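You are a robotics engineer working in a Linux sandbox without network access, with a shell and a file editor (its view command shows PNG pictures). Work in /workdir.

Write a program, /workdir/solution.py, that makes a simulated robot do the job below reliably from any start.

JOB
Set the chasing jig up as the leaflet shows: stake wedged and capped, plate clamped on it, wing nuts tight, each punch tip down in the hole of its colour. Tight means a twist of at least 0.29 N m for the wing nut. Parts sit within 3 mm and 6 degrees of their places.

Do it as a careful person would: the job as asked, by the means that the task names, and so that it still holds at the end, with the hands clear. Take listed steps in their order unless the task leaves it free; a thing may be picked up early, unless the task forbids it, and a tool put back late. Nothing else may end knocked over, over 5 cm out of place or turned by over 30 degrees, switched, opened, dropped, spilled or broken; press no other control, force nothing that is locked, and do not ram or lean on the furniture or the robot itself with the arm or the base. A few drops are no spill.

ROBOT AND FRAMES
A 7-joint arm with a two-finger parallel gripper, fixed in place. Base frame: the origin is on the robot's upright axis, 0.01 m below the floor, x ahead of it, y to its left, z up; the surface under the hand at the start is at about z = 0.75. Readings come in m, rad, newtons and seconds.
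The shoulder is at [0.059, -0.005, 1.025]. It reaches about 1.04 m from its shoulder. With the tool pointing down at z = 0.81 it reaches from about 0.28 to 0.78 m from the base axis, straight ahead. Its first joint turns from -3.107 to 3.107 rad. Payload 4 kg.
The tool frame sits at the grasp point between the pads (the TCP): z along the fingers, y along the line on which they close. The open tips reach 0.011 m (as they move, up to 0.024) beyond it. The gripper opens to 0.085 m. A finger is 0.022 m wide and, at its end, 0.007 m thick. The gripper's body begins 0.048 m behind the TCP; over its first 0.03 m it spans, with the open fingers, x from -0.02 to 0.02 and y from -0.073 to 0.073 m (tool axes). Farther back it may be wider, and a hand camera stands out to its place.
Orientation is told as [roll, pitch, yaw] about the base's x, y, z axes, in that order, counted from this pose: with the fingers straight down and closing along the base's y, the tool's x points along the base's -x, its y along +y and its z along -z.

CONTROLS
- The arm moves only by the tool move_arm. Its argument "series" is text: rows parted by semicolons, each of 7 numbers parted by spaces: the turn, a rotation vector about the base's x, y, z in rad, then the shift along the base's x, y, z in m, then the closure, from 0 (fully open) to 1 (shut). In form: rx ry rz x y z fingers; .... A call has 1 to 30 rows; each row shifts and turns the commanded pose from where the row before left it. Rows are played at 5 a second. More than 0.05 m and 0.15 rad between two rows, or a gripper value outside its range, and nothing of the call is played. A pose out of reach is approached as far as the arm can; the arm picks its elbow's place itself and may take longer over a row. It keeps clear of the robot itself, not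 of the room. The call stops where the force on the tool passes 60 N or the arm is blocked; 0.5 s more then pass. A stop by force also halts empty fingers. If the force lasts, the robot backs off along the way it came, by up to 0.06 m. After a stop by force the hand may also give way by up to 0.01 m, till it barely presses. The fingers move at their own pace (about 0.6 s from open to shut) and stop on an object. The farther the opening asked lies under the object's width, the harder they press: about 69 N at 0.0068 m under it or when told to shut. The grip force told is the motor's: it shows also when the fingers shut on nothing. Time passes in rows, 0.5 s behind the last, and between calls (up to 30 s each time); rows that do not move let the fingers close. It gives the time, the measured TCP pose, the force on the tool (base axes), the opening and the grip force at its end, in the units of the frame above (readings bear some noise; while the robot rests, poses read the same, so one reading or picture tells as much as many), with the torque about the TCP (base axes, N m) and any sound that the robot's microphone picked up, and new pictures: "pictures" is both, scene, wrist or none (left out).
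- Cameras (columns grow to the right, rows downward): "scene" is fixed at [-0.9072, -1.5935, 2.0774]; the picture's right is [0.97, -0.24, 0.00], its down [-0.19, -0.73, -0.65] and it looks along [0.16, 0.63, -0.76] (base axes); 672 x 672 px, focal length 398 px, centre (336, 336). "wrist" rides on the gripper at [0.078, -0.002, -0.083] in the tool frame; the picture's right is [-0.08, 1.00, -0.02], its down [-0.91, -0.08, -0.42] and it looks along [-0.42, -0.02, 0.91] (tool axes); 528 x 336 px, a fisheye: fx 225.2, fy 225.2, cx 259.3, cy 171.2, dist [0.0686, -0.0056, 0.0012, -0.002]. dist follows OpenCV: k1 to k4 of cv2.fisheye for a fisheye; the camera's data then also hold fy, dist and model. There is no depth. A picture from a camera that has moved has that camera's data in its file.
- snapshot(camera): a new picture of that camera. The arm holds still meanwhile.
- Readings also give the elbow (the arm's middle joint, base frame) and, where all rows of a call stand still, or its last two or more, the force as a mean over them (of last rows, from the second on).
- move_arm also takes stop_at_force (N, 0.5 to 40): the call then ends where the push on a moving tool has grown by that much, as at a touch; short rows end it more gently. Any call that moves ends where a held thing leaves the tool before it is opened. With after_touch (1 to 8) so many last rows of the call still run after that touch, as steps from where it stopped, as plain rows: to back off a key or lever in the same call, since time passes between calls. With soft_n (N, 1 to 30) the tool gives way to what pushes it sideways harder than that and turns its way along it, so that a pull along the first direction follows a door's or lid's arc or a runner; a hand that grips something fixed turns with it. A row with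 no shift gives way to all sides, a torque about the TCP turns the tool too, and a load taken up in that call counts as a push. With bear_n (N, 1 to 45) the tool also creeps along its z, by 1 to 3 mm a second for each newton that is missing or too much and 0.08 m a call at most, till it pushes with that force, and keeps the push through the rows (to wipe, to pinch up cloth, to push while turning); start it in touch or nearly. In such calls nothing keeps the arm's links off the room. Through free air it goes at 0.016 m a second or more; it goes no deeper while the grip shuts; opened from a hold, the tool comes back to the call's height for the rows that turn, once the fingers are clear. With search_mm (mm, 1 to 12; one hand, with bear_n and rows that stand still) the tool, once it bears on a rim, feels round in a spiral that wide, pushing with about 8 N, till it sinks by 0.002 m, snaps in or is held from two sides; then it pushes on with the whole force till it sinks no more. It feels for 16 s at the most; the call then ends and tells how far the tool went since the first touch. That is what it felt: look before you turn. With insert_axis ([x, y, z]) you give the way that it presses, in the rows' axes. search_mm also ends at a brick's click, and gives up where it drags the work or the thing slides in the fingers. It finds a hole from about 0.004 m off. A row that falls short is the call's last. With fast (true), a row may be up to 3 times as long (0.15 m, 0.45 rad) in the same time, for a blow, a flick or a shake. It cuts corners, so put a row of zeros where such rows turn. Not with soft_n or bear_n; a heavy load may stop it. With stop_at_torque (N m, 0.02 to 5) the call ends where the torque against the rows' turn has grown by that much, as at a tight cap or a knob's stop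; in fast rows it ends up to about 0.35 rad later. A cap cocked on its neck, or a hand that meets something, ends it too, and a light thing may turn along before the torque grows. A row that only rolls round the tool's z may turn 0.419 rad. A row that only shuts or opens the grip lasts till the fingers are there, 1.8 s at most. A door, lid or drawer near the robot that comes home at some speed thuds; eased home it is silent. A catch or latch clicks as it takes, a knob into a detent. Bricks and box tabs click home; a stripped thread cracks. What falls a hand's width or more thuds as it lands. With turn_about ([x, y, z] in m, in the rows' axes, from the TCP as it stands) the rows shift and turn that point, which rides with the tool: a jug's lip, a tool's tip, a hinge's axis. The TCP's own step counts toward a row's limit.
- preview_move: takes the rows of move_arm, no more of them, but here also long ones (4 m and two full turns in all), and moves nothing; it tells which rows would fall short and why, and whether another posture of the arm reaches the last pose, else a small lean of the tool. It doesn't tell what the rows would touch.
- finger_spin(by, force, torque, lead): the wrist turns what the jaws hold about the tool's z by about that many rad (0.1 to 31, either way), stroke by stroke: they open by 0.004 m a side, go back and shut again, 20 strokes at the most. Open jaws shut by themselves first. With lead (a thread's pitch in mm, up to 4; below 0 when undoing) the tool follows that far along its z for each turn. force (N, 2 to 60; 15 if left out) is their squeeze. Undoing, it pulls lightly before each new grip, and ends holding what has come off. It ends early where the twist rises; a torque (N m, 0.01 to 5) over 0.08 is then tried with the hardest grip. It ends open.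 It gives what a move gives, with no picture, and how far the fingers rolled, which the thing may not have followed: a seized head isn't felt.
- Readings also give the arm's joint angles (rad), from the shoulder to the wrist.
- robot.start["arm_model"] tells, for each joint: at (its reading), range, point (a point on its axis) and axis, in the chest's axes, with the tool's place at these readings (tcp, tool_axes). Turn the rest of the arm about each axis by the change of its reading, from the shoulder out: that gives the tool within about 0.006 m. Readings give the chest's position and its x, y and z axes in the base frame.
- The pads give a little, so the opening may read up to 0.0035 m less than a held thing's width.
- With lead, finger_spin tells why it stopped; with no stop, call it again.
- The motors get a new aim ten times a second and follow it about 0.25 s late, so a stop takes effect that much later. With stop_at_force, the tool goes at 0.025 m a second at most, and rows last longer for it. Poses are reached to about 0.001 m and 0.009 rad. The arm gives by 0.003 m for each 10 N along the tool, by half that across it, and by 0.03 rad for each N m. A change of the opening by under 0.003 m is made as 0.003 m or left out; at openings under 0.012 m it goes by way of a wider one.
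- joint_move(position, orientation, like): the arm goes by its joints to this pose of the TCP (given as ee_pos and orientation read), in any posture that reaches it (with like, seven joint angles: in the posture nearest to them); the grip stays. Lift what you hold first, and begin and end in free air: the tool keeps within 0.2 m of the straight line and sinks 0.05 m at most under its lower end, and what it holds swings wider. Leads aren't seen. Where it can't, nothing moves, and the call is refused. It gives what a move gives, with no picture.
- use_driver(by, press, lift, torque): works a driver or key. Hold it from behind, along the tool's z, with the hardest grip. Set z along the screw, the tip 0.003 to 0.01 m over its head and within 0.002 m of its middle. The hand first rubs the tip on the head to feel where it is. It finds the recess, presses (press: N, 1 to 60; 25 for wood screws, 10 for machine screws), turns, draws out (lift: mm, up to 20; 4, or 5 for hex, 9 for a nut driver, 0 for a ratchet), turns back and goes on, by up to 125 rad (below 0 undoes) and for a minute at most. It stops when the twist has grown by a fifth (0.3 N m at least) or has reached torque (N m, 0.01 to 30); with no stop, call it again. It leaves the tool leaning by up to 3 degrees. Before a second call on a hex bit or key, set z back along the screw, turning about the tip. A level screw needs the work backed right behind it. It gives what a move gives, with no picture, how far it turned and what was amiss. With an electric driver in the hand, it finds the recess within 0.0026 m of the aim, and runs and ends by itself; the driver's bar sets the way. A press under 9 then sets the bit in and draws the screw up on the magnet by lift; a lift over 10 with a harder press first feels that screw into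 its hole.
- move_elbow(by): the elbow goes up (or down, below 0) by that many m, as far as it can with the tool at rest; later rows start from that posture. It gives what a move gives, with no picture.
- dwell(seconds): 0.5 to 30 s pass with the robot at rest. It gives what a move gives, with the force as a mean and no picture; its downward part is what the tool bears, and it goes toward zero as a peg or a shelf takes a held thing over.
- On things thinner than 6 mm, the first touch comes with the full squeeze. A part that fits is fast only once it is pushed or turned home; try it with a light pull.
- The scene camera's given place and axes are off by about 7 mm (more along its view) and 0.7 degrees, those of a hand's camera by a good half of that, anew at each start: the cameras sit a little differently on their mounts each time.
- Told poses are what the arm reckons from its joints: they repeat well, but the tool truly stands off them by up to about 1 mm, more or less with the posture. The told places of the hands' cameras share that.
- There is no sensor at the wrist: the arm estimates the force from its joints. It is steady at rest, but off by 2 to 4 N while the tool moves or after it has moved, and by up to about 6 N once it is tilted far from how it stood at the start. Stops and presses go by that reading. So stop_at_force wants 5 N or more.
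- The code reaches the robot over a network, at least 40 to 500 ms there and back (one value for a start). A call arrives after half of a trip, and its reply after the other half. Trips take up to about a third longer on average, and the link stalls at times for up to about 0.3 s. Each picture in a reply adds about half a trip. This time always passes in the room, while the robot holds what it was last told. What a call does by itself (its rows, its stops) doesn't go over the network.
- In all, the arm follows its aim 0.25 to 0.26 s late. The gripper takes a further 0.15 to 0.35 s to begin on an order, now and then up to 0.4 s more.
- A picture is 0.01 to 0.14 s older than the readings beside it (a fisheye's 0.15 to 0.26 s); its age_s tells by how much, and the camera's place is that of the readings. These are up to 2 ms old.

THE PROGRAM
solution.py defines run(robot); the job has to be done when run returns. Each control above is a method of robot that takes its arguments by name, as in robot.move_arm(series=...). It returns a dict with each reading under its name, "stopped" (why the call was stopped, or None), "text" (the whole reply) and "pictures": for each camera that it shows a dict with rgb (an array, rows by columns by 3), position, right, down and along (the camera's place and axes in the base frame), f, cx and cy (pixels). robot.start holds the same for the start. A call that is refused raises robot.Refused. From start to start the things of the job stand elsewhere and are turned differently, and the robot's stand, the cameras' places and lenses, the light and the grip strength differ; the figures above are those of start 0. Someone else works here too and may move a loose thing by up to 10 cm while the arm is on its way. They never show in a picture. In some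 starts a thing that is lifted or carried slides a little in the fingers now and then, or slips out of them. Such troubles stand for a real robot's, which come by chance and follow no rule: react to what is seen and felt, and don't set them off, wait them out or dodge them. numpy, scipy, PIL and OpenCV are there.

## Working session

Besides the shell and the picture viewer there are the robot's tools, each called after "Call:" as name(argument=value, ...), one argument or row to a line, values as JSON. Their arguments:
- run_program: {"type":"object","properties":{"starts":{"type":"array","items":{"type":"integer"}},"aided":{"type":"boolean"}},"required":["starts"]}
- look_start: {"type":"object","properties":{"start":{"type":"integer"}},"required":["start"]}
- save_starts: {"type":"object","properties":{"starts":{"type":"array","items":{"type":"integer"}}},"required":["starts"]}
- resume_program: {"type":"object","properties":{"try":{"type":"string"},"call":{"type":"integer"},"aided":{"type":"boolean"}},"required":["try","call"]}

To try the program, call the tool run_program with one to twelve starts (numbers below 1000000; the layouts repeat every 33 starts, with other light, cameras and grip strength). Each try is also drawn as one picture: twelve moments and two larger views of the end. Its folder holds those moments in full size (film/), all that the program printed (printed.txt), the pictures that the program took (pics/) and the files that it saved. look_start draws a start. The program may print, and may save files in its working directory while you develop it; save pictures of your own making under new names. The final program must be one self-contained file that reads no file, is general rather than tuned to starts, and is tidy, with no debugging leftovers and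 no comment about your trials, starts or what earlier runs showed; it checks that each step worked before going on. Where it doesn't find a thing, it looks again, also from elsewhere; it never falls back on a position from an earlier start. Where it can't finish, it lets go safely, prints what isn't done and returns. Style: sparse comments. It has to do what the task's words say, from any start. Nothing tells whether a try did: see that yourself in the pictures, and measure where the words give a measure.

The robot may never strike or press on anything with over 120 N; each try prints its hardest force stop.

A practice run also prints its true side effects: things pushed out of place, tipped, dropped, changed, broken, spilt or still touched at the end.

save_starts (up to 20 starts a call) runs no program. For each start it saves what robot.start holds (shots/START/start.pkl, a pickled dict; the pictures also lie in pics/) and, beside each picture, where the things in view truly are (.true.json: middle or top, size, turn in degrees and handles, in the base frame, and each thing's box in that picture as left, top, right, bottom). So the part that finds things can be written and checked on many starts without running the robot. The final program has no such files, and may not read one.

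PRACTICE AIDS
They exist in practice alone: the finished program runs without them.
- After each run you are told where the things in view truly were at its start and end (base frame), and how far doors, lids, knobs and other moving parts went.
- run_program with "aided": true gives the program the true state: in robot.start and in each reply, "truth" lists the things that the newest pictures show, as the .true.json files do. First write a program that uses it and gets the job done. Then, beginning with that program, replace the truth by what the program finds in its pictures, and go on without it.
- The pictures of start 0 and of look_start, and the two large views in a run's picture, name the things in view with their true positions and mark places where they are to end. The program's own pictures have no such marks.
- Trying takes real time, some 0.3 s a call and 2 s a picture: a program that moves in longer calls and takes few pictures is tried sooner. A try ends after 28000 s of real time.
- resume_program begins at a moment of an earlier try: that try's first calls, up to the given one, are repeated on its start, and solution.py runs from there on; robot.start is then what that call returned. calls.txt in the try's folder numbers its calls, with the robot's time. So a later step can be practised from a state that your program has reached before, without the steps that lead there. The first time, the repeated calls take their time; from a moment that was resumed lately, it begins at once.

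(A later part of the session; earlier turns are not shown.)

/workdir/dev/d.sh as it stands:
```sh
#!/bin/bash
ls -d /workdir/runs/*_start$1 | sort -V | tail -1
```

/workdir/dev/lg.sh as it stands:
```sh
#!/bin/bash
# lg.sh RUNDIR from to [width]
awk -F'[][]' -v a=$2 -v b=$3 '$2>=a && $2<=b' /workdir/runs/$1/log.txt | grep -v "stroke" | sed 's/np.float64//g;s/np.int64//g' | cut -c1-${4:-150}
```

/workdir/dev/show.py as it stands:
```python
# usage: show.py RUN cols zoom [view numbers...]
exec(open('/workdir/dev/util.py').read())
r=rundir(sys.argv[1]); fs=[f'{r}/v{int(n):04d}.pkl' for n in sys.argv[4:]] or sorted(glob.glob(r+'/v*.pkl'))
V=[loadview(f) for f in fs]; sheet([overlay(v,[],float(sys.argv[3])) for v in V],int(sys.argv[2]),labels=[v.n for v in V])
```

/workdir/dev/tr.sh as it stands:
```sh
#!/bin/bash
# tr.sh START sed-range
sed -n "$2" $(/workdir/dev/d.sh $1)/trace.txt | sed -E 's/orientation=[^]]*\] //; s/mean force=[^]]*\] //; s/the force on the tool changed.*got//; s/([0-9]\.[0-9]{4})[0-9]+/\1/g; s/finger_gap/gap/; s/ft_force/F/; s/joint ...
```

```bash
cd /workdir && python3 dev/show.py 59_3008 3 1 77 79 81 83 86 94 112 117 129
```

```text
(no output)
```

View /workdir/pics/m.png

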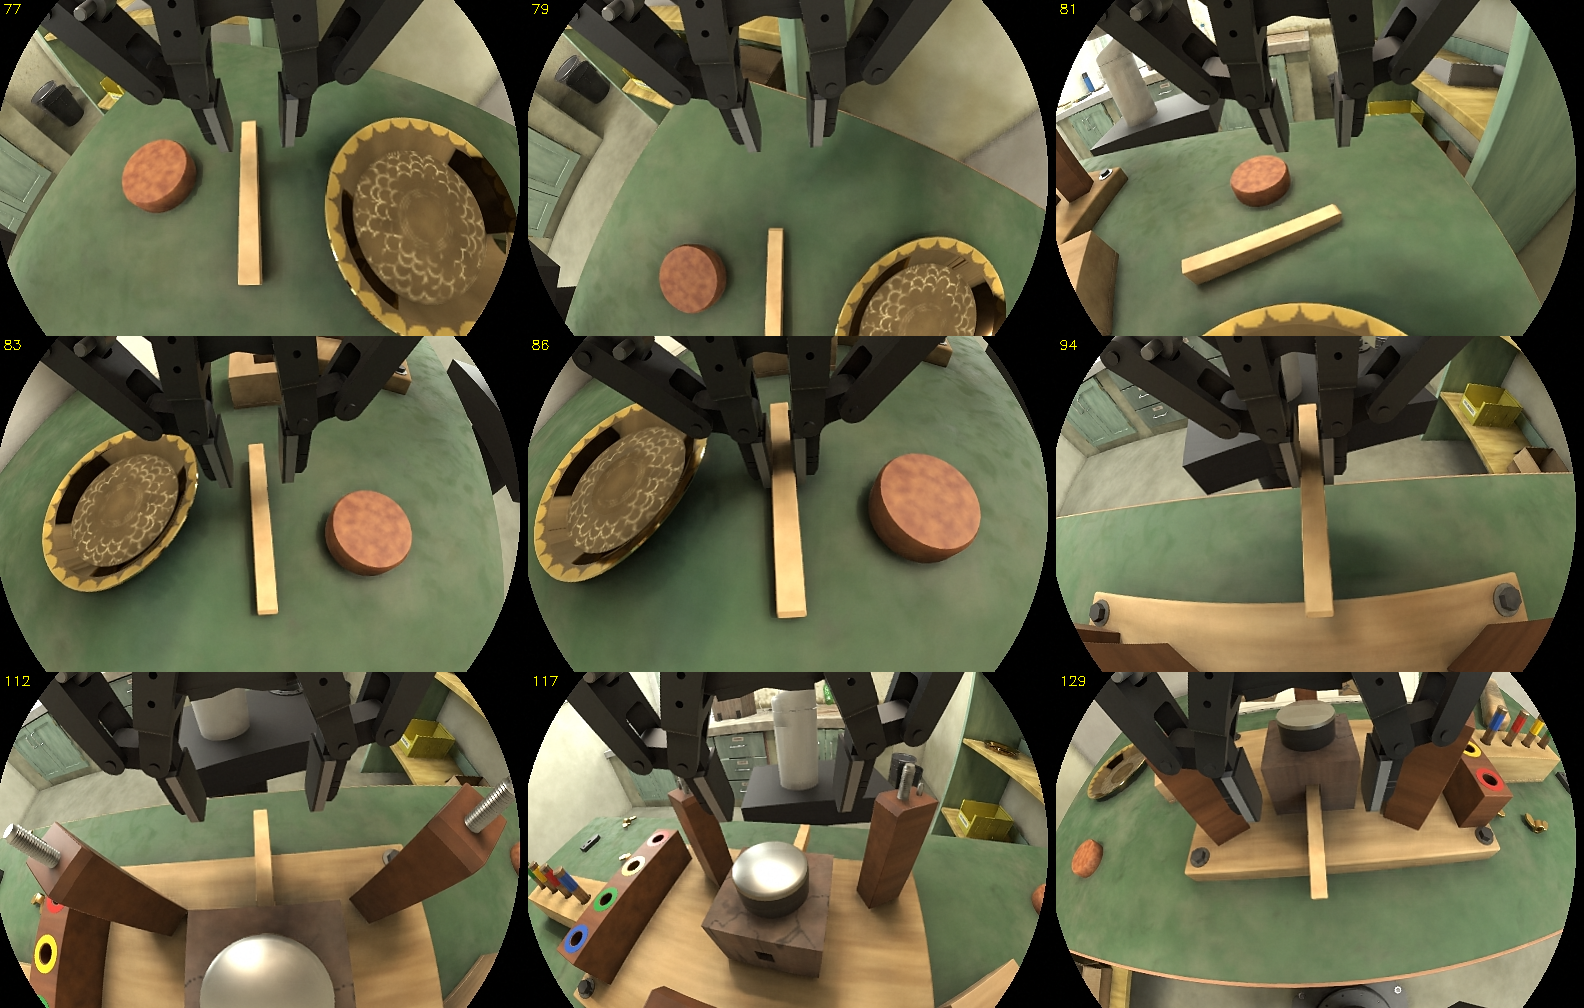

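```bash
cd /workdir && dev/lg.sh 059_start3008 620 720; echo; dev/lg.sh 059_start3000 72 135;  dev/lg.sh 059_start3000 668 740; cat runs/05[0-9]_*/log.txt runs/04[5-9]_*/log.txt | grep "pushed wedge" | awk '{print $4}' | sort -n | tr '\n' ' '
```

```text
[621]   slant rest 90/-17 
[621] plan wing nut inf
[621]   detour righted 5.93
[624] hover wing nut 0.95 [-0.4 -0.6  0. ] 
[628] touch -1.4 [ 1.1 -0.8  1.2]
[629] gripped wing nut 1.2 81.7 lean 10
[630] ref [ 0.9  0.3 -0.1] 
[636] no way True the held thing left the tool; the commanded pose is now the measured one
[636] TROUBLE the way was not free
[637] DROPPED wing nut at [ 0.2599 -0.5006  0.046 ] from [ 0.19   -0.5021]
[637] TROUBLE the wing nut is not where it was
[641] sighted wing nut 0.16 1.05 rest 90/17 0 
[643] sighted wing nut 0.04 1.1 rest 90/17 0 
[645] sighted wing nut 0.04 1.11 rest 90/17 0 
[647]   slant rest 90/-16 
[647] plan wing nut inf
[647]   detour righted 5.13
[652] hover wing nut 0.99 [ 0.6 -0.2  0. ] 
[656] touch -1.6 [0.9 0.1 3. ]
[657] gripped wing nut 1.1 81.5 lean 50
[658] ref [-0.3  0.3 -0.3] 
[659] TROUBLE the wing nut slipped
[660] DROPPED wing nut at [ 0.2196 -0.5033  0.0227] from [ 0.2303 -0.5037]
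[660] TROUBLE the wing nut is not where it was
[663] sighted wing nut 0.16 1.03 rest 90/17 0 
[665] sighted wing nut 0.04 1.02 rest 90/-17 0 
[667] sighted wing nut 0.04 1.01 rest 90/17 0 
[669]   slant rest 90/-16 
[669] plan wing nut inf
[669]   detour righted 5.64
[673] hover wing nut 0.98 [1.1 0.7 0. ] 
[676] touch -1.8 [-0.2 -1.  -0.3]
[677] gripped wing nut 1.1 81.1 lean 10
[678] ref [ 0.5 -0.  -0.1] 
[682] no way True the held thing left the tool; the commanded pose is now the measured one
[682] TROUBLE the way was not free
[683] DROPPED wing nut at [ 0.1965 -0.4628  0.1778] from [ 0.2363 -0.4942]
[683] TROUBLE the wing nut is not where it was
[711] stock [('punch stand', (1.07)), ('punch', (2)), ('punch', (1)), ('punch', (0)), ('punch', (3)), ('keeper', (1.04)), ('wing nut', (0.5))]

[73] hover wedge 1.26 [1.4 0.7 0. ] 
[76] gripped wedge 0.1 32.9 lean 10
[77] ref [ 0.3  0.4 -0. ] 
[85] reseat wedge 1.22 1.19 [-0.2  0.5 -3.1] [-0.1  2.7 -0.2]  gap 0.1
[85] jig shift [-0.1  0.1 -0. ] 0.21
[89] pressed 61.5 [-43.6 -43.3   2.3] [-1.5 -2.   0.4]
[91] searched 60.5 [-43.  -42.4   4.9] [-1.1 -2.3  0.8]
[93] reseat wedge 1.24 1.11 [-0.3  0.4  1.5] [-0.  -2.1 -0.3]  gap 0.1
[93] jig shift [0. 0. 0.] 0.12
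[97] pressed 60.9 [-43.4 -42.6   2.5] [-1.7 -1.8 -0.2]
[99] searched 60.0 [-42.7 -42.    4.7] [-0.2 -2.  -2. ]
[101] reseat wedge 1.24 1.4 [-0.3  0.2  1.2] [-0.  -1.7 -0.3]  gap 0.1
[101] jig shift [-0.   0.1  0. ] 0.18
[105] pressed 60.2 [-41.7 -43.4   2.5] [-1.2 -2.5 -1. ]
[107] searched 58.4 [-40.  -42.6   2.1] [-1.  -1.6 -0.2]
[108] TROUBLE the wedge did not go in
[123] sighted wedge 0.04 1.39 rest 0/0 0 
[125]   slant rest 0/0 
[125] plan wedge 2.19
[129] hover wedge 1.24 [1.1 0.7 0. ] 
[132] gripped wedge 0.1 32.7 lean 10
[133] ref [-0.1  0.5  0. ] 
[671] hover punch 0.94 [-0.3 -0.6 -0. ] 
[674] gripped punch 1.1 32.8 lean 0
[679] no way True the held thing left the tool; the commanded pose is now the measured one
[679] TROUBLE the way was not free
[680] DROPPED punch at [0.39   0.3265 0.1454] from [0.5791 0.3436]
[680] TROUBLE the punch is not where it was
[683] sighted punch 0.16 0.86 rest 90/0 126 
[685] sighted punch 0.04 0.67 rest 90/0 126 
[687] sighted punch 0.04 0.76 rest 90/0 126 
[687] plan punch 2.44
[691] hover punch 0.49 [1.4 0.1 0. ] 
[694] gripped punch -11.0 26.4 lean 40
[696] TROUBLE the punch was not gripped
[713] stock [('keeper', (1.21)), ('punch stand', (1.13)), ('punch', (1)), ('punch', (2)), ('punch', None), ('punch', (3)), ('punch', (0))]
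[715] sighted punch 0.04 0.96 rest 90/0 0 
[715] plan punch inf
[722] dragged punch 1.5 [ 52. -30.   0.] lean 21 [-1.5 -0.5  6.7]
[726] sighted punch 0.16 0.81 rest 90/0 0 
[728] sighted punch 0.04 0.84 rest 90/0 0 
[730] sighted punch 0.04 0.83 rest 90/0 0 
[730] plan punch inf
[730] TROUBLE the punch can't be taken where it lies
[732] sighted punch 0.04 0.89 rest 90/0 0 
[732] plan punch inf
[732] TROUBLE the punch can't be taken where it lies
[734] sighted punch 0.04 0.82 rest 90/0 0 
[734] plan punch inf
[734] TROUBLE the punch can't be taken where it lies
-12.2 -12.1 -2.0 -2.0 -1.9 -1.8 -1.7 -1.6 -1.5 -1.5 -1.5 -1.4 -1.4 -1.4 -1.3 -1.3 -1.3 -1.3 -1.2 -1.2 -1.1 -1.1 -1.1 -1.1 -1.1 -1.1 -1.0 -1.0 -0.9 -0.9 -0.9 -0.9 -0.9 -0.9 -0.8 -0.8 -0.8 -0.7 -0.7 -0.7 -0.7 -0.7 -0.7 -0.6 -0.6 -0.6 -0.5 -0.5 -0.5 -0.3 0.6 1.2 
```

```bash
cd /workdir && python3 dev/show.py 59_3000 3 1 77 85 93 101 683 687 691 715 730; dev/lg.sh 059_start3000 133 160; dev/lg.sh 059_start3005 70 105; dev/tr.sh 3008 '629,637p;657,660p;677,683p' 260
```

```text
[133] ref [-0.1  0.5  0. ] 
[141] reseat wedge 1.7 1.69 [0.1 0.3 0.1] [-0.  -0.2 -0. ]  gap 0.1
[141] jig shift [-0.   0.1  0. ] 0.2
[144] pressed -2.6 [ 1.5  2.  -0.8] [ 1.4 -2.1  0.1]
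[146] ===== 4 drive the wedge t 393.4 cpu 57
[152] pushed wedge -1.1 [ 0.8 -1.6  1.3] lean 10
[156] confirm wedge 0.8 [-0.1  0.7  0. ] 
[156] ===== 5 cap the stake t 408.5 cpu 57
[70] hover wedge 1.2 [0.5 0.2 0. ] 
[73] gripped wedge 0.1 51.7 lean 0
[74] ref [-0.   0.2 -0. ] 
[82] reseat wedge 1.79 1.82 [-0.8 -0.1 -1.8] [-0.  -1.4  0. ]  gap 0.1
[82] jig shift [0.3 0.1 0. ] 0.78
[86] pressed 64.2 [-63.4  -9.5   2.9] [-0.7  1.  -0.1]
[88] searched 63.8 [-63.1  -8.1   5. ] [-0.8  1.2  1.1]
[90] reseat wedge 1.36 1.73 [-0.7 -0.2 -5.3] [ 0.  -5.3 -0.1]  gap 0.1
[90]    SLID 
[90] jig shift [ 0.1 -0.1  0. ] 0.84
[94] pressed -0.8 [ 0.8 -0.2 -1.1] [-0.7  0.3 -3.7]
[96] ===== 4 drive the wedge t 241.7 cpu 55
[103] pushed wedge -1.7 [-1.   1.5 -0.8] lean 10
629 move_arm {'n': 1, 'd': [0.0, 0.0, 0.0], 'g': 26.9} -> ee_pos=[0.188, -0.4844, 0.7716] F=[0.7, 0.2, 2.4] torque=[-0.09, 0.03, -0.1] gap=0.0401 g=81.7 q=[-1.497, 0.749, -0.293, 1.84, 0.52, 0.452, 2.55] joints allow=[6.283, -1.047]
630 move_arm {'pictures': 'wrist', 'n': 1, 'd': [0.0, 0.0, 0.0], 'g': 26.9} -> ee_pos=[0.188, -0.4845, 0.7716] F=[0.7, 0.1, 2.4] torque=[-0.09, 0.02, -0.09] gap=0.0401 g=81.7 q=[-1.497, 0.749, -0.293, 1.84, 0.52, 0.452, 2.55] joints allow=[6.283, -1.047]
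631 move_arm {'n': 2, 'd': [0.0, 0.0, 15.0], 'g': 26.9} -> ee_pos=[0.1868, -0.4846, 0.7856] F=[1.0, -0.6, -3.4] torque=[0.03, 0.02, -0.24] gap=0.0401 g=82.1 q=[-1.518, 0.724, -0.318, 1.833, 0.506, 0.487, 2.567] joints allow=[6.283, -1.047]
632 move_arm {'n': 1, 'd': [0.0, 0.0, 20.0], 'g': 26.9} -> ee_pos=[0.1871, -0.4841, 0.8052] F=[0.5, -0.9, -1.0] torque=[0.11, 0.04, -0.16] gap=0.0401 g=81.6 q=[-1.538, 0.689, -0.349, 1.822, 0.487, 0.538, 2.587] joints allow=[6.283, -1.047]
633 joint_move {'position': [0.2024, -0.4885, 0.8054], 'orientation': [0.0643, 0.1860, -1.9096], 'like': [-1.4586, 0.8213, -0.1416, 1.4597, -0.0585, 0.9909, 2.6164]} -> ee_pos=[0.2024, -0.4884, 0.8051] F=[1.4, 0.2, -1.1] torque=[-0.03, 0.12, -0.07] gap=0.0401 
634 joint_move {'position': [0.2175, -0.4923, 0.8054], 'orientation': [0.0488, 0.5127, -2.3882], 'like': [-1.5083, 0.9448, 8.1309e-18, 1.3021, -0.4479, 1.2340, 2.4721]} -> ee_pos=[0.217, -0.4927, 0.8052] F=[-0.5, 0.0, -0.4] torque=[0.04, -0.05, 0.01] gap=0.040
635 joint_move {'position': [0.2328, -0.4956, 0.8054], 'orientation': [0.0005, 0.7745, -2.8968], 'like': [-1.5660, 0.9654, 0.1274, 1.4734, -0.9041, 1.2149, 2.4566]} -> ee_pos=[0.2326, -0.496, 0.8057] F=[2.7, 1.6, -1.8] torque=[-0.16, 0.19, -0.16] gap=0.0401 g=
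636 joint_move {'position': [0.2484, -0.4984, 0.8055], 'orientation': [-0.0074, 0.9788, 2.8972], 'like': [-1.5367, 0.9535, 0.2563, 1.8684, -1.5375, 1.1734, 2.7472]} -> stopped=the held thing left the tool; the commanded pose is now the measured one ee_pos=[0.2
637 move_arm {'n': 3, 'd': [0.0, 0.0, 0.0], 'g': 26.9} -> ee_pos=[0.2486, -0.4979, 0.8054] F=[2.7, -0.9, -1.0] torque=[0.07, 0.0, 0.11] gap=0.0271 g=0.0 q=[-1.538, 0.946, 0.258, 1.878, -1.536, 1.175, 2.751] joints allow=[5.76, -0.175]
657 move_arm {'n': 1, 'd': [0.0, 0.0, 0.0], 'g': 27.0} -> ee_pos=[0.2033, -0.5039, 0.7703] F=[0.4, -0.7, 4.8] torque=[0.02, 0.2, 0.12] gap=0.0401 g=81.5 q=[-1.609, 1.037, 0.243, 1.607, -1.196, 1.218, 2.644] joints allow=[5.76, -2.094]
658 move_arm {'pictures': 'wrist', 'n': 1, 'd': [0.0, 0.0, 0.0], 'g': 27.0} -> ee_pos=[0.2033, -0.5039, 0.7703] F=[0.4, -0.7, 4.9] torque=[0.03, 0.21, 0.13] gap=0.0401 g=81.7 q=[-1.611, 1.037, 0.243, 1.609, -1.196, 1.218, 2.644] joints allow=[5.76, -2.094]
659 move_arm {'n': 2, 'd': [0.0, 0.0, 15.0], 'g': 27.0} -> stopped=stopped in row 2: the held thing left the tool; the commanded pose is now the measured one ee_pos=[0.2029, -0.5036, 0.7843] F=[1.2, -0.9, -1.6] torque=[0.01, -0.19, 0.08] gap=0.0271 g=0.3 q=[-1
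660 move_arm {'n': 3, 'd': [0.0, 0.0, 0.0], 'g': 27.0} -> ee_pos=[0.2029, -0.5036, 0.7843] F=[1.2, -0.9, -1.6] torque=[0.03, -0.17, 0.08] gap=0.0271 g=0.1 q=[-1.607, 1.007, 0.248, 1.614, -1.182, 1.229, 2.621] joints allow=[5.76, -2.094]
677 move_arm {'n': 1, 'd': [0.0, 0.0, 0.0], 'g': 27.0} -> ee_pos=[0.2223, -0.5064, 0.7716] F=[-0.7, 0.4, 0.9] torque=[-0.11, -0.25, -0.01] gap=0.0401 g=81.1 q=[-1.344, 0.88, 0.014, 1.449, -0.209, 0.901, -0.974] joints allow=[2.618, -4.887]
678 move_arm {'pictures': 'wrist', 'n': 1, 'd': [0.0, 0.0, 0.0], 'g': 27.0} -> ee_pos=[0.2223, -0.5064, 0.7716] F=[-0.7, 0.4, 0.8] torque=[-0.09, -0.27, 0.0] gap=0.0401 g=81.4 q=[-1.344, 0.88, 0.014, 1.449, -0.211, 0.901, -0.974] joints allow=[2.618, -4.887]
679 move_arm {'n': 2, 'd': [0.0, 0.0, 15.0], 'g': 27.0} -> ee_pos=[0.2221, -0.5052, 0.7858] F=[-0.2, -0.8, -1.7] torque=[0.13, -0.09, -0.15] gap=0.0401 g=82.2 q=[-1.34, 0.857, 0.019, 1.445, -0.209, 0.93, -0.979] joints allow=[2.618, -4.887]
680 move_arm {'n': 1, 'd': [0.0, 0.0, 20.0], 'g': 27.0} -> ee_pos=[0.2219, -0.5054, 0.8054] F=[0.3, -0.2, -0.4] torque=[0.08, -0.06, -0.22] gap=0.0401 g=81.3 q=[-1.337, 0.826, 0.026, 1.431, -0.208, 0.974, -0.984] joints allow=[2.618, -4.887]
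681 joint_move {'position': [0.2009, -0.4811, 0.9552], 'orientation': [-0.0407, -0.0953, 0.7458], 'like': [-1.3493, 0.5368, -1.8585e-17, 1.4377, -0.1113, 1.1816, -1.0053]} -> ee_pos=[0.2006, -0.4813, 0.955] F=[1.1, -0.5, -2.6] torque=[0.08, 0.0, -0.07] gap=0.0
682 joint_move {'position': [0.2004, -0.4614, 0.9473], 'orientation': [0.1766, 0.6427, -2.4017], 'like': [-1.5486, 0.7059, 0.1400, 1.3841, -0.6450, 1.4814, 2.5551]} -> stopped=the held thing left the tool; the commanded pose is now the measured one ee_pos=[0.1
683 move_arm {'n': 3, 'd': [0.0, 0.0, 0.0], 'g': 27.0} -> ee_pos=[0.1978, -0.4649, 0.9419] F=[0.7, -1.0, -0.5] torque=[0.06, -0.05, -0.06] gap=0.0271 g=0.1 q=[-1.143, 0.415, 0.173, 1.702, -0.056, 0.883, 0.01] joints allow=[4.014, -4.014] heard=thud, thud, thud
```

View /workdir/pics/m.png

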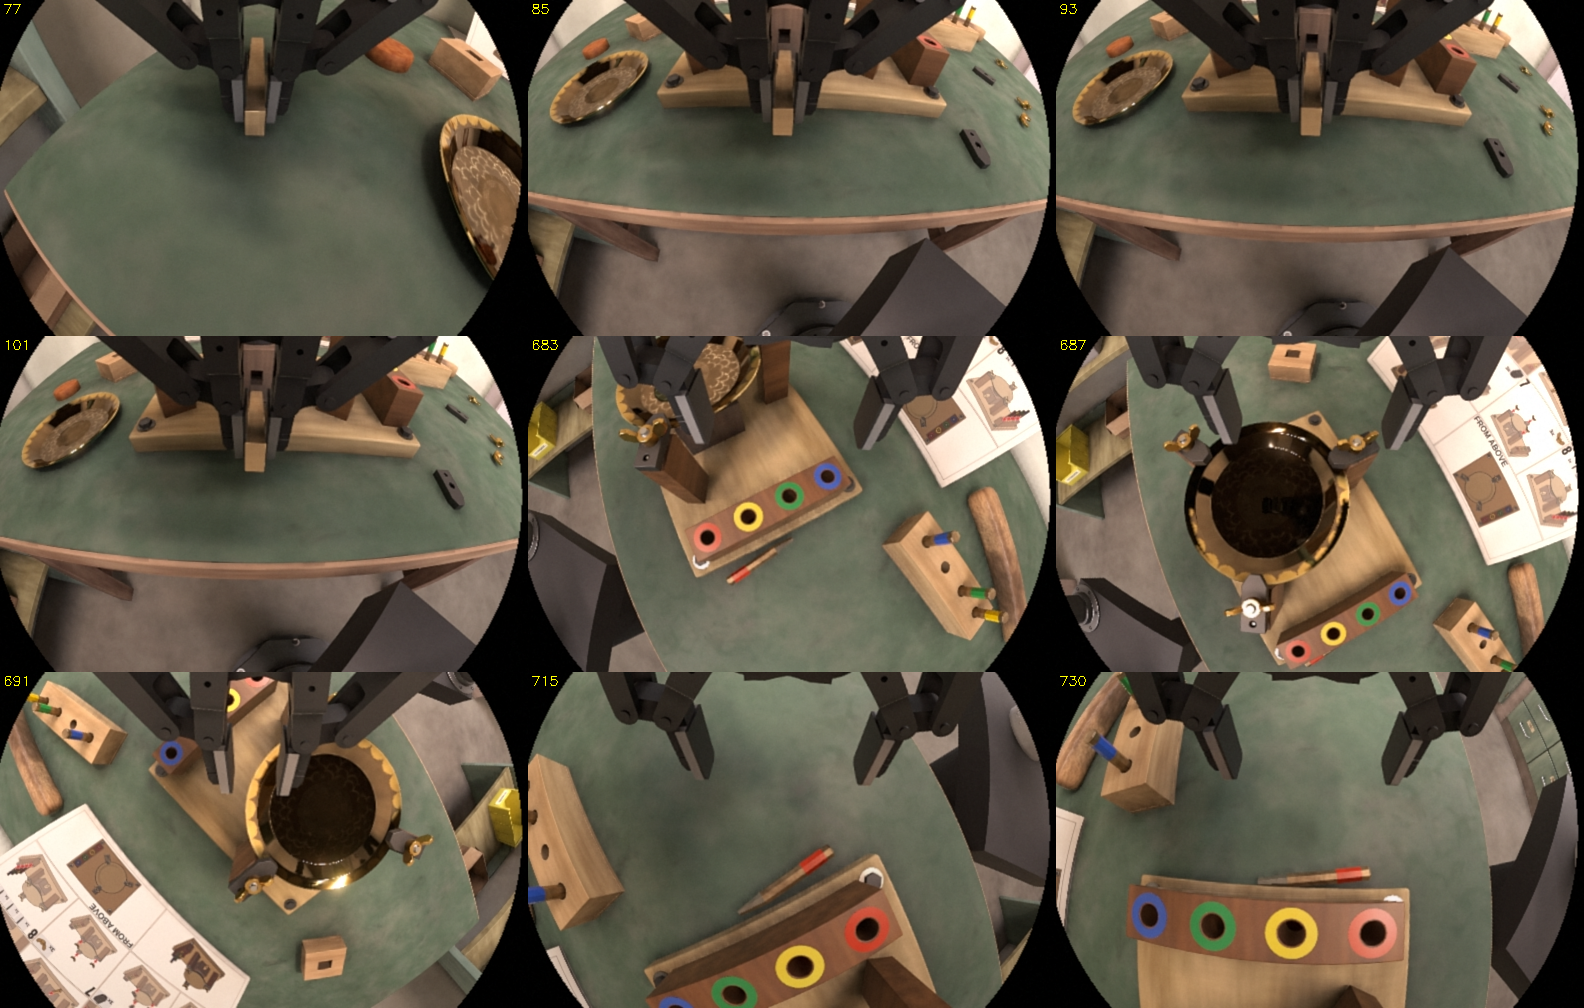

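```bash
cd /workdir; cat dev/drops.py; python3 dev/drops.py 30 2>&1 | grep -v reseat | grep "touch\|DROP" | sed "s/('wing nut', //; s/[()',]//g" | cut -c1-90
```

```text
import re,glob,sys,collections
C=collections.defaultdict(list)
for d in sorted(glob.glob('/workdir/runs/*')):
    if int(d.split('/')[-1][:3])<int(sys.argv[1]): continue
    try: L=open(d+'/log.txt').read().splitlines()
    except: continue
    rest=None
    for i,l in enumerate(L):
        m=re.search(r'(slant|sighted).* rest (\S+)',l)
        if m: rest=m.group(2)
        m=re.search(r'gripped (.*?) (-?[\d.]+) ([\d.]+) lean (\d+)',l)
        if m and float(m.group(2))>-3.6:
            nxt=[]
            for x in L[i+1:i+9]:
                if 'gripped' in x or '=====' in x: break
                nxt.append(x)
            nxt=' '.join(nxt); touch='touch' in L[i-1]
            key=(m.group(1),'touch' if touch else ('lying' if m.group(1)=='wing nut' and rest and not rest.startswith('0') else ''))
            C[key].append('DROPPED' in nxt)
            if touch or 'DROPPED' in nxt: print(d[14:],key,rest,m.groups()[1:],L[i-1][6:30] if touch else '','DROP' if 'DROPPED' in nxt else '')
        if 'SLID' in l and 'punch' not in L[i-1]: print('    ',d[14:],L[i-1][:125],l[13:40])
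for k,v in C.items(): print(k,sum(v),len(v))
030_start49 touch 90/-17 1.1 48.2 60 touch -1.2 [ 2.8  2.6 -0 
030_start49 touch 90/16 1.0 45.0 50 touch -1.6 [-1.3  2.3  1 
035_start5 touch 90/-16 1.2 68.3 0 ouch -1.2 [-0.4  0.9  1. 
036_start39 dog  0/0 0.1 73.8 0  DROP
036_start39 lying 90/1 -0.0 73.8 40  DROP
036_start40 touch 90/-16 1.0 55.2 60 touch -1.8 [0.3 1.  0.6] 
036_start41 touch 90/17 1.1 78.9 10 touch -2.6 [0.8 0.6 2.1] 
036_start44 touch 90/-17 0.9 31.8 10 touch -2.7 [ 0.1 -0.3  2 
036_start52 touch 90/-17 1.4 64.8 10 touch -1.7 [-0.8 -0.9  1 
036_start54 touch 90/16 1.1 61.6 10 touch -2.0 [-1.4  0.7  0 
039_start100 touch 90/16 0.8 66.6 50 touch -0.9 [ 1.5 -1.1  0 DROP
039_start100 touch 90/-16 0.4 66.7 10 touch -1.6 [-0.2  0.4  2 
039_start102 touch 90/17 1.4 56.2 60 touch -1.0 [0.7 0.  1.5] 
039_start103 touch 90/-17 1.4 74.8 50 touch -1.7 [ 0.   0.3 -1 
039_start103 lying 90/0 0.2 74.6 20  DROP
039_start103 touch 90/-17 1.4 75.1 10 touch -2.0 [ 1.4 -0.3  0 
039_start104 touch 90/17 1.2 37.7 10 touch -1.7 [-2.6  0.1  1 
039_start108 touch 90/-16 1.1 32.8 10 touch -1.5 [-0.5 -3.   0 
039_start109 touch 90/-16 1.3 67.6 50 touch -1.3 [-0.7 -0.6  1 
039_start109 lying 90/-1 -0.0 67.2 50  DROP
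039_start109 touch 90/18 1.6 67.3 50 touch -1.2 [-0.8  1.7 -1 DROP
039_start111 touch 90/17 0.9 37.2 10 touch -1.7 [-1.  -0.6  2 
045_start109 touch 90/-17 1.4 67.8 50 touch -1.5 [-0.3 -0.8 -0 
045_start116 touch 90/-16 0.9 83.4 10 touch -2.1 [-0.3 -0.1  0 
045_start116 touch 90/16 1.2 83.6 60 touch -1.4 [ 1.2 -0.9  1 
045_start116 touch 90/-16 0.8 83.7 50 touch -1.9 [ 2.7 -0.2  2 
045_start117 touch 90/16 1.2 36.7 40 touch -1.7 [ 0.  -1.2  2 
045_start119 touch 90/-16 1.1 31.1 60 touch -2.5 [ 0.1 -0.3  1 
047_start113 touch 90/17 -3.1 80.7 0 touch -2.4 [0.  0.5 0. ] 
047_start113 touch 90/18 1.7 84.0 10 touch -2.6 [0.  1.  0.2] 
048_start122 wedge  0/0 0.2 61.1 0  DROP
048_start123 touch 90/17 1.5 82.3 60 touch -1.6 [-2.7 -1.2  0 
048_start125 touch 90/17 1.1 41.5 50 touch -1.9 [ 0.7 -1.4 -2 
048_start125 touch 90/-17 1.0 42.2 50 touch -1.3 [-1.5 -0.5  0 DROP
048_start127 touch 90/-17 0.9 52.1 50 touch -1.3 [0.7 0.2 3.9] DROP
048_start128 touch 90/17 1.4 83.5 10 touch -1.8 [0.3 1.  1.8] 
048_start130 touch 90/17 1.2 93.2 10 touch -2.4 [ 3.1 -0.8  0 
048_start131 touch 90/17 1.3 51.0 50 touch -1.7 [0.8 2.1 1. ] 
050_start133 dog  0/0 0.4 66.7 0  DROP
050_start133 touch 90/-16 1.9 66.8 0 touch -2.2 [ 2.3 -0.2  0 
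050_start136 touch 90/-16 0.7 70.9 10 touch -1.5 [-0.9  0.8 -0 DROP
050_start136 touch 90/17 1.3 70.8 50 touch -0.8 [-0.2 -0.7  0 
050_start137 dog  0/0 0.2 93.5 0  DROP
050_start137 touch 90/17 1.4 94.1 10 touch -2.2 [0.4 1.7 1.5] 
050_start138 dog  0/0 0.1 68.1 0  DROP
050_start138 lying 90/0 0.2 68.7 20  DROP
050_start139 touch 90/-16 1.1 40.5 60 touch -0.8 [ 1.4  1.6 -1 
050_start140 touch 90/-17 1.0 39.6 10 touch -2.0 [-1.7 -1.8 -0 
050_start141 touch 90/-17 1.5 79.7 50 touch -0.8 [-2.5  0.7 -1 
050_start141 lying 90/0 0.0 79.4 20  DROP
050_start141 touch 90/-17 1.5 80.2 50 touch -0.8 [-3.4 -0.5  0 
050_start142 touch 90/-17 1.3 58.8 50 touch -1.4 [ 2.4 -0.1  2 
050_start143 lying 90/-1 1.8 46.8 0  DROP
050_start143 touch 90/-17 1.4 46.9 50 touch -1.7 [-0.5 -1.  -2 
054_start144 touch 90/17 1.0 50.7 0 touch -2.8 [-2.1  0.4  0 
054_start145 touch 90/-16 1.0 41.2 40 touch -2.0 [-0.7 -1.1  1 
054_start145 lying 90/0 0.3 40.9 40  DROP
054_start145 touch 90/-16 0.9 40.7 40 touch -2.2 [-2.7  1.   4 
054_start146 plate  0/0 2.4 32.8 48  DROP
054_start146 touch 90/16 1.3 34.0 10 touch -2.4 [ 0.2  3.6 -0 
054_start147 touch 90/-16 1.0 81.6 10 touch -2.1 [-2.1  2.4  3 
054_start148 touch 90/17 0.9 73.7 0 touch -1.5 [-0.8 -0.6  1 
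054_start148 touch 90/-17 1.3 74.1 60 touch -1.3 [ 2.5 -0.6  2 
054_start148 touch 90/-15 1.2 73.2 50 touch -1.8 [-0.3 -0.4  2 
054_start149 touch 90/-17 1.2 93.5 10 touch -2.2 [-1.7  0.3  1 
054_start149 touch 90/-16 1.6 93.3 10 touch -2.3 [-2.   0.4  2 
054_start149 touch 90/17 1.2 93.9 10 touch -2.0 [-3.3 -1.6  1 
054_start152 dog  0/0 -0.1 43.6 0  DROP
054_start153 touch 90/-16 1.0 39.6 10 touch -2.5 [ 1.8 -0.9  1 
054_start156 touch 90/16 1.2 66.9 40 touch -1.9 [-1.9 -0.4  0 
056_start152 dog  90/90 0.7 43.9 0  DROP
057_start152 dog  90/90 0.8 44.3 0  DROP
059_start3000 dog  0/0 0.2 32.7 0  DROP
059_start3000 punch  0/0 1.1 32.8 0  DROP
059_start3001 touch 90/-17 1.2 98.3 40 touch -2.2 [ 0.5 -1.6  2 
059_start3001 touch 121/0 0.2 97.5 30 touch -2.9 [-0.1 -2.1  2 
059_start3001 touch 90/17 1.3 97.7 50 touch -2.1 [ 1.8 -0.5  2 
059_start3002 touch 90/-17 1.2 66.5 50 touch -2.2 [-0.7  0.3  1 
059_start3003 lying 90/0 0.2 93.3 20  DROP
059_start3004 touch 90/-16 0.7 57.2 50 touch -1.6 [ 0.9 -1.2  4 
059_start3005 lying 90/0 -0.0 51.9 20  DROP
059_start3005 touch 90/16 1.1 52.4 60 touch -1.3 [-3.7  1.6 -0 DROP
059_start3006 stake  0/0 0.0 86.6 30  DROP
059_start3006 touch 90/17 1.2 86.6 50 touch -1.4 [ 1.8  0.3 -1 
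059_start3007 lying 90/0 0.4 33.5 0  DROP
059_start3008 touch 90/-16 1.1 81.4 10 touch -1.6 [1.6 0.  1.2] 
059_start3008 touch 90/-17 1.2 81.7 10 touch -1.4 [ 1.1 -0.8  1 DROP
059_start3008 touch 90/-16 1.1 81.5 50 touch -1.6 [0.9 0.1 3. ] DROP
059_start3008 touch 90/-16 1.1 81.1 10 touch -1.8 [-0.2 -1.  -0 DROP
059_start3010 touch 90/-16 1.0 88.9 50 touch -2.0 [-0.6  0.3 -1 
touch 9 68
```

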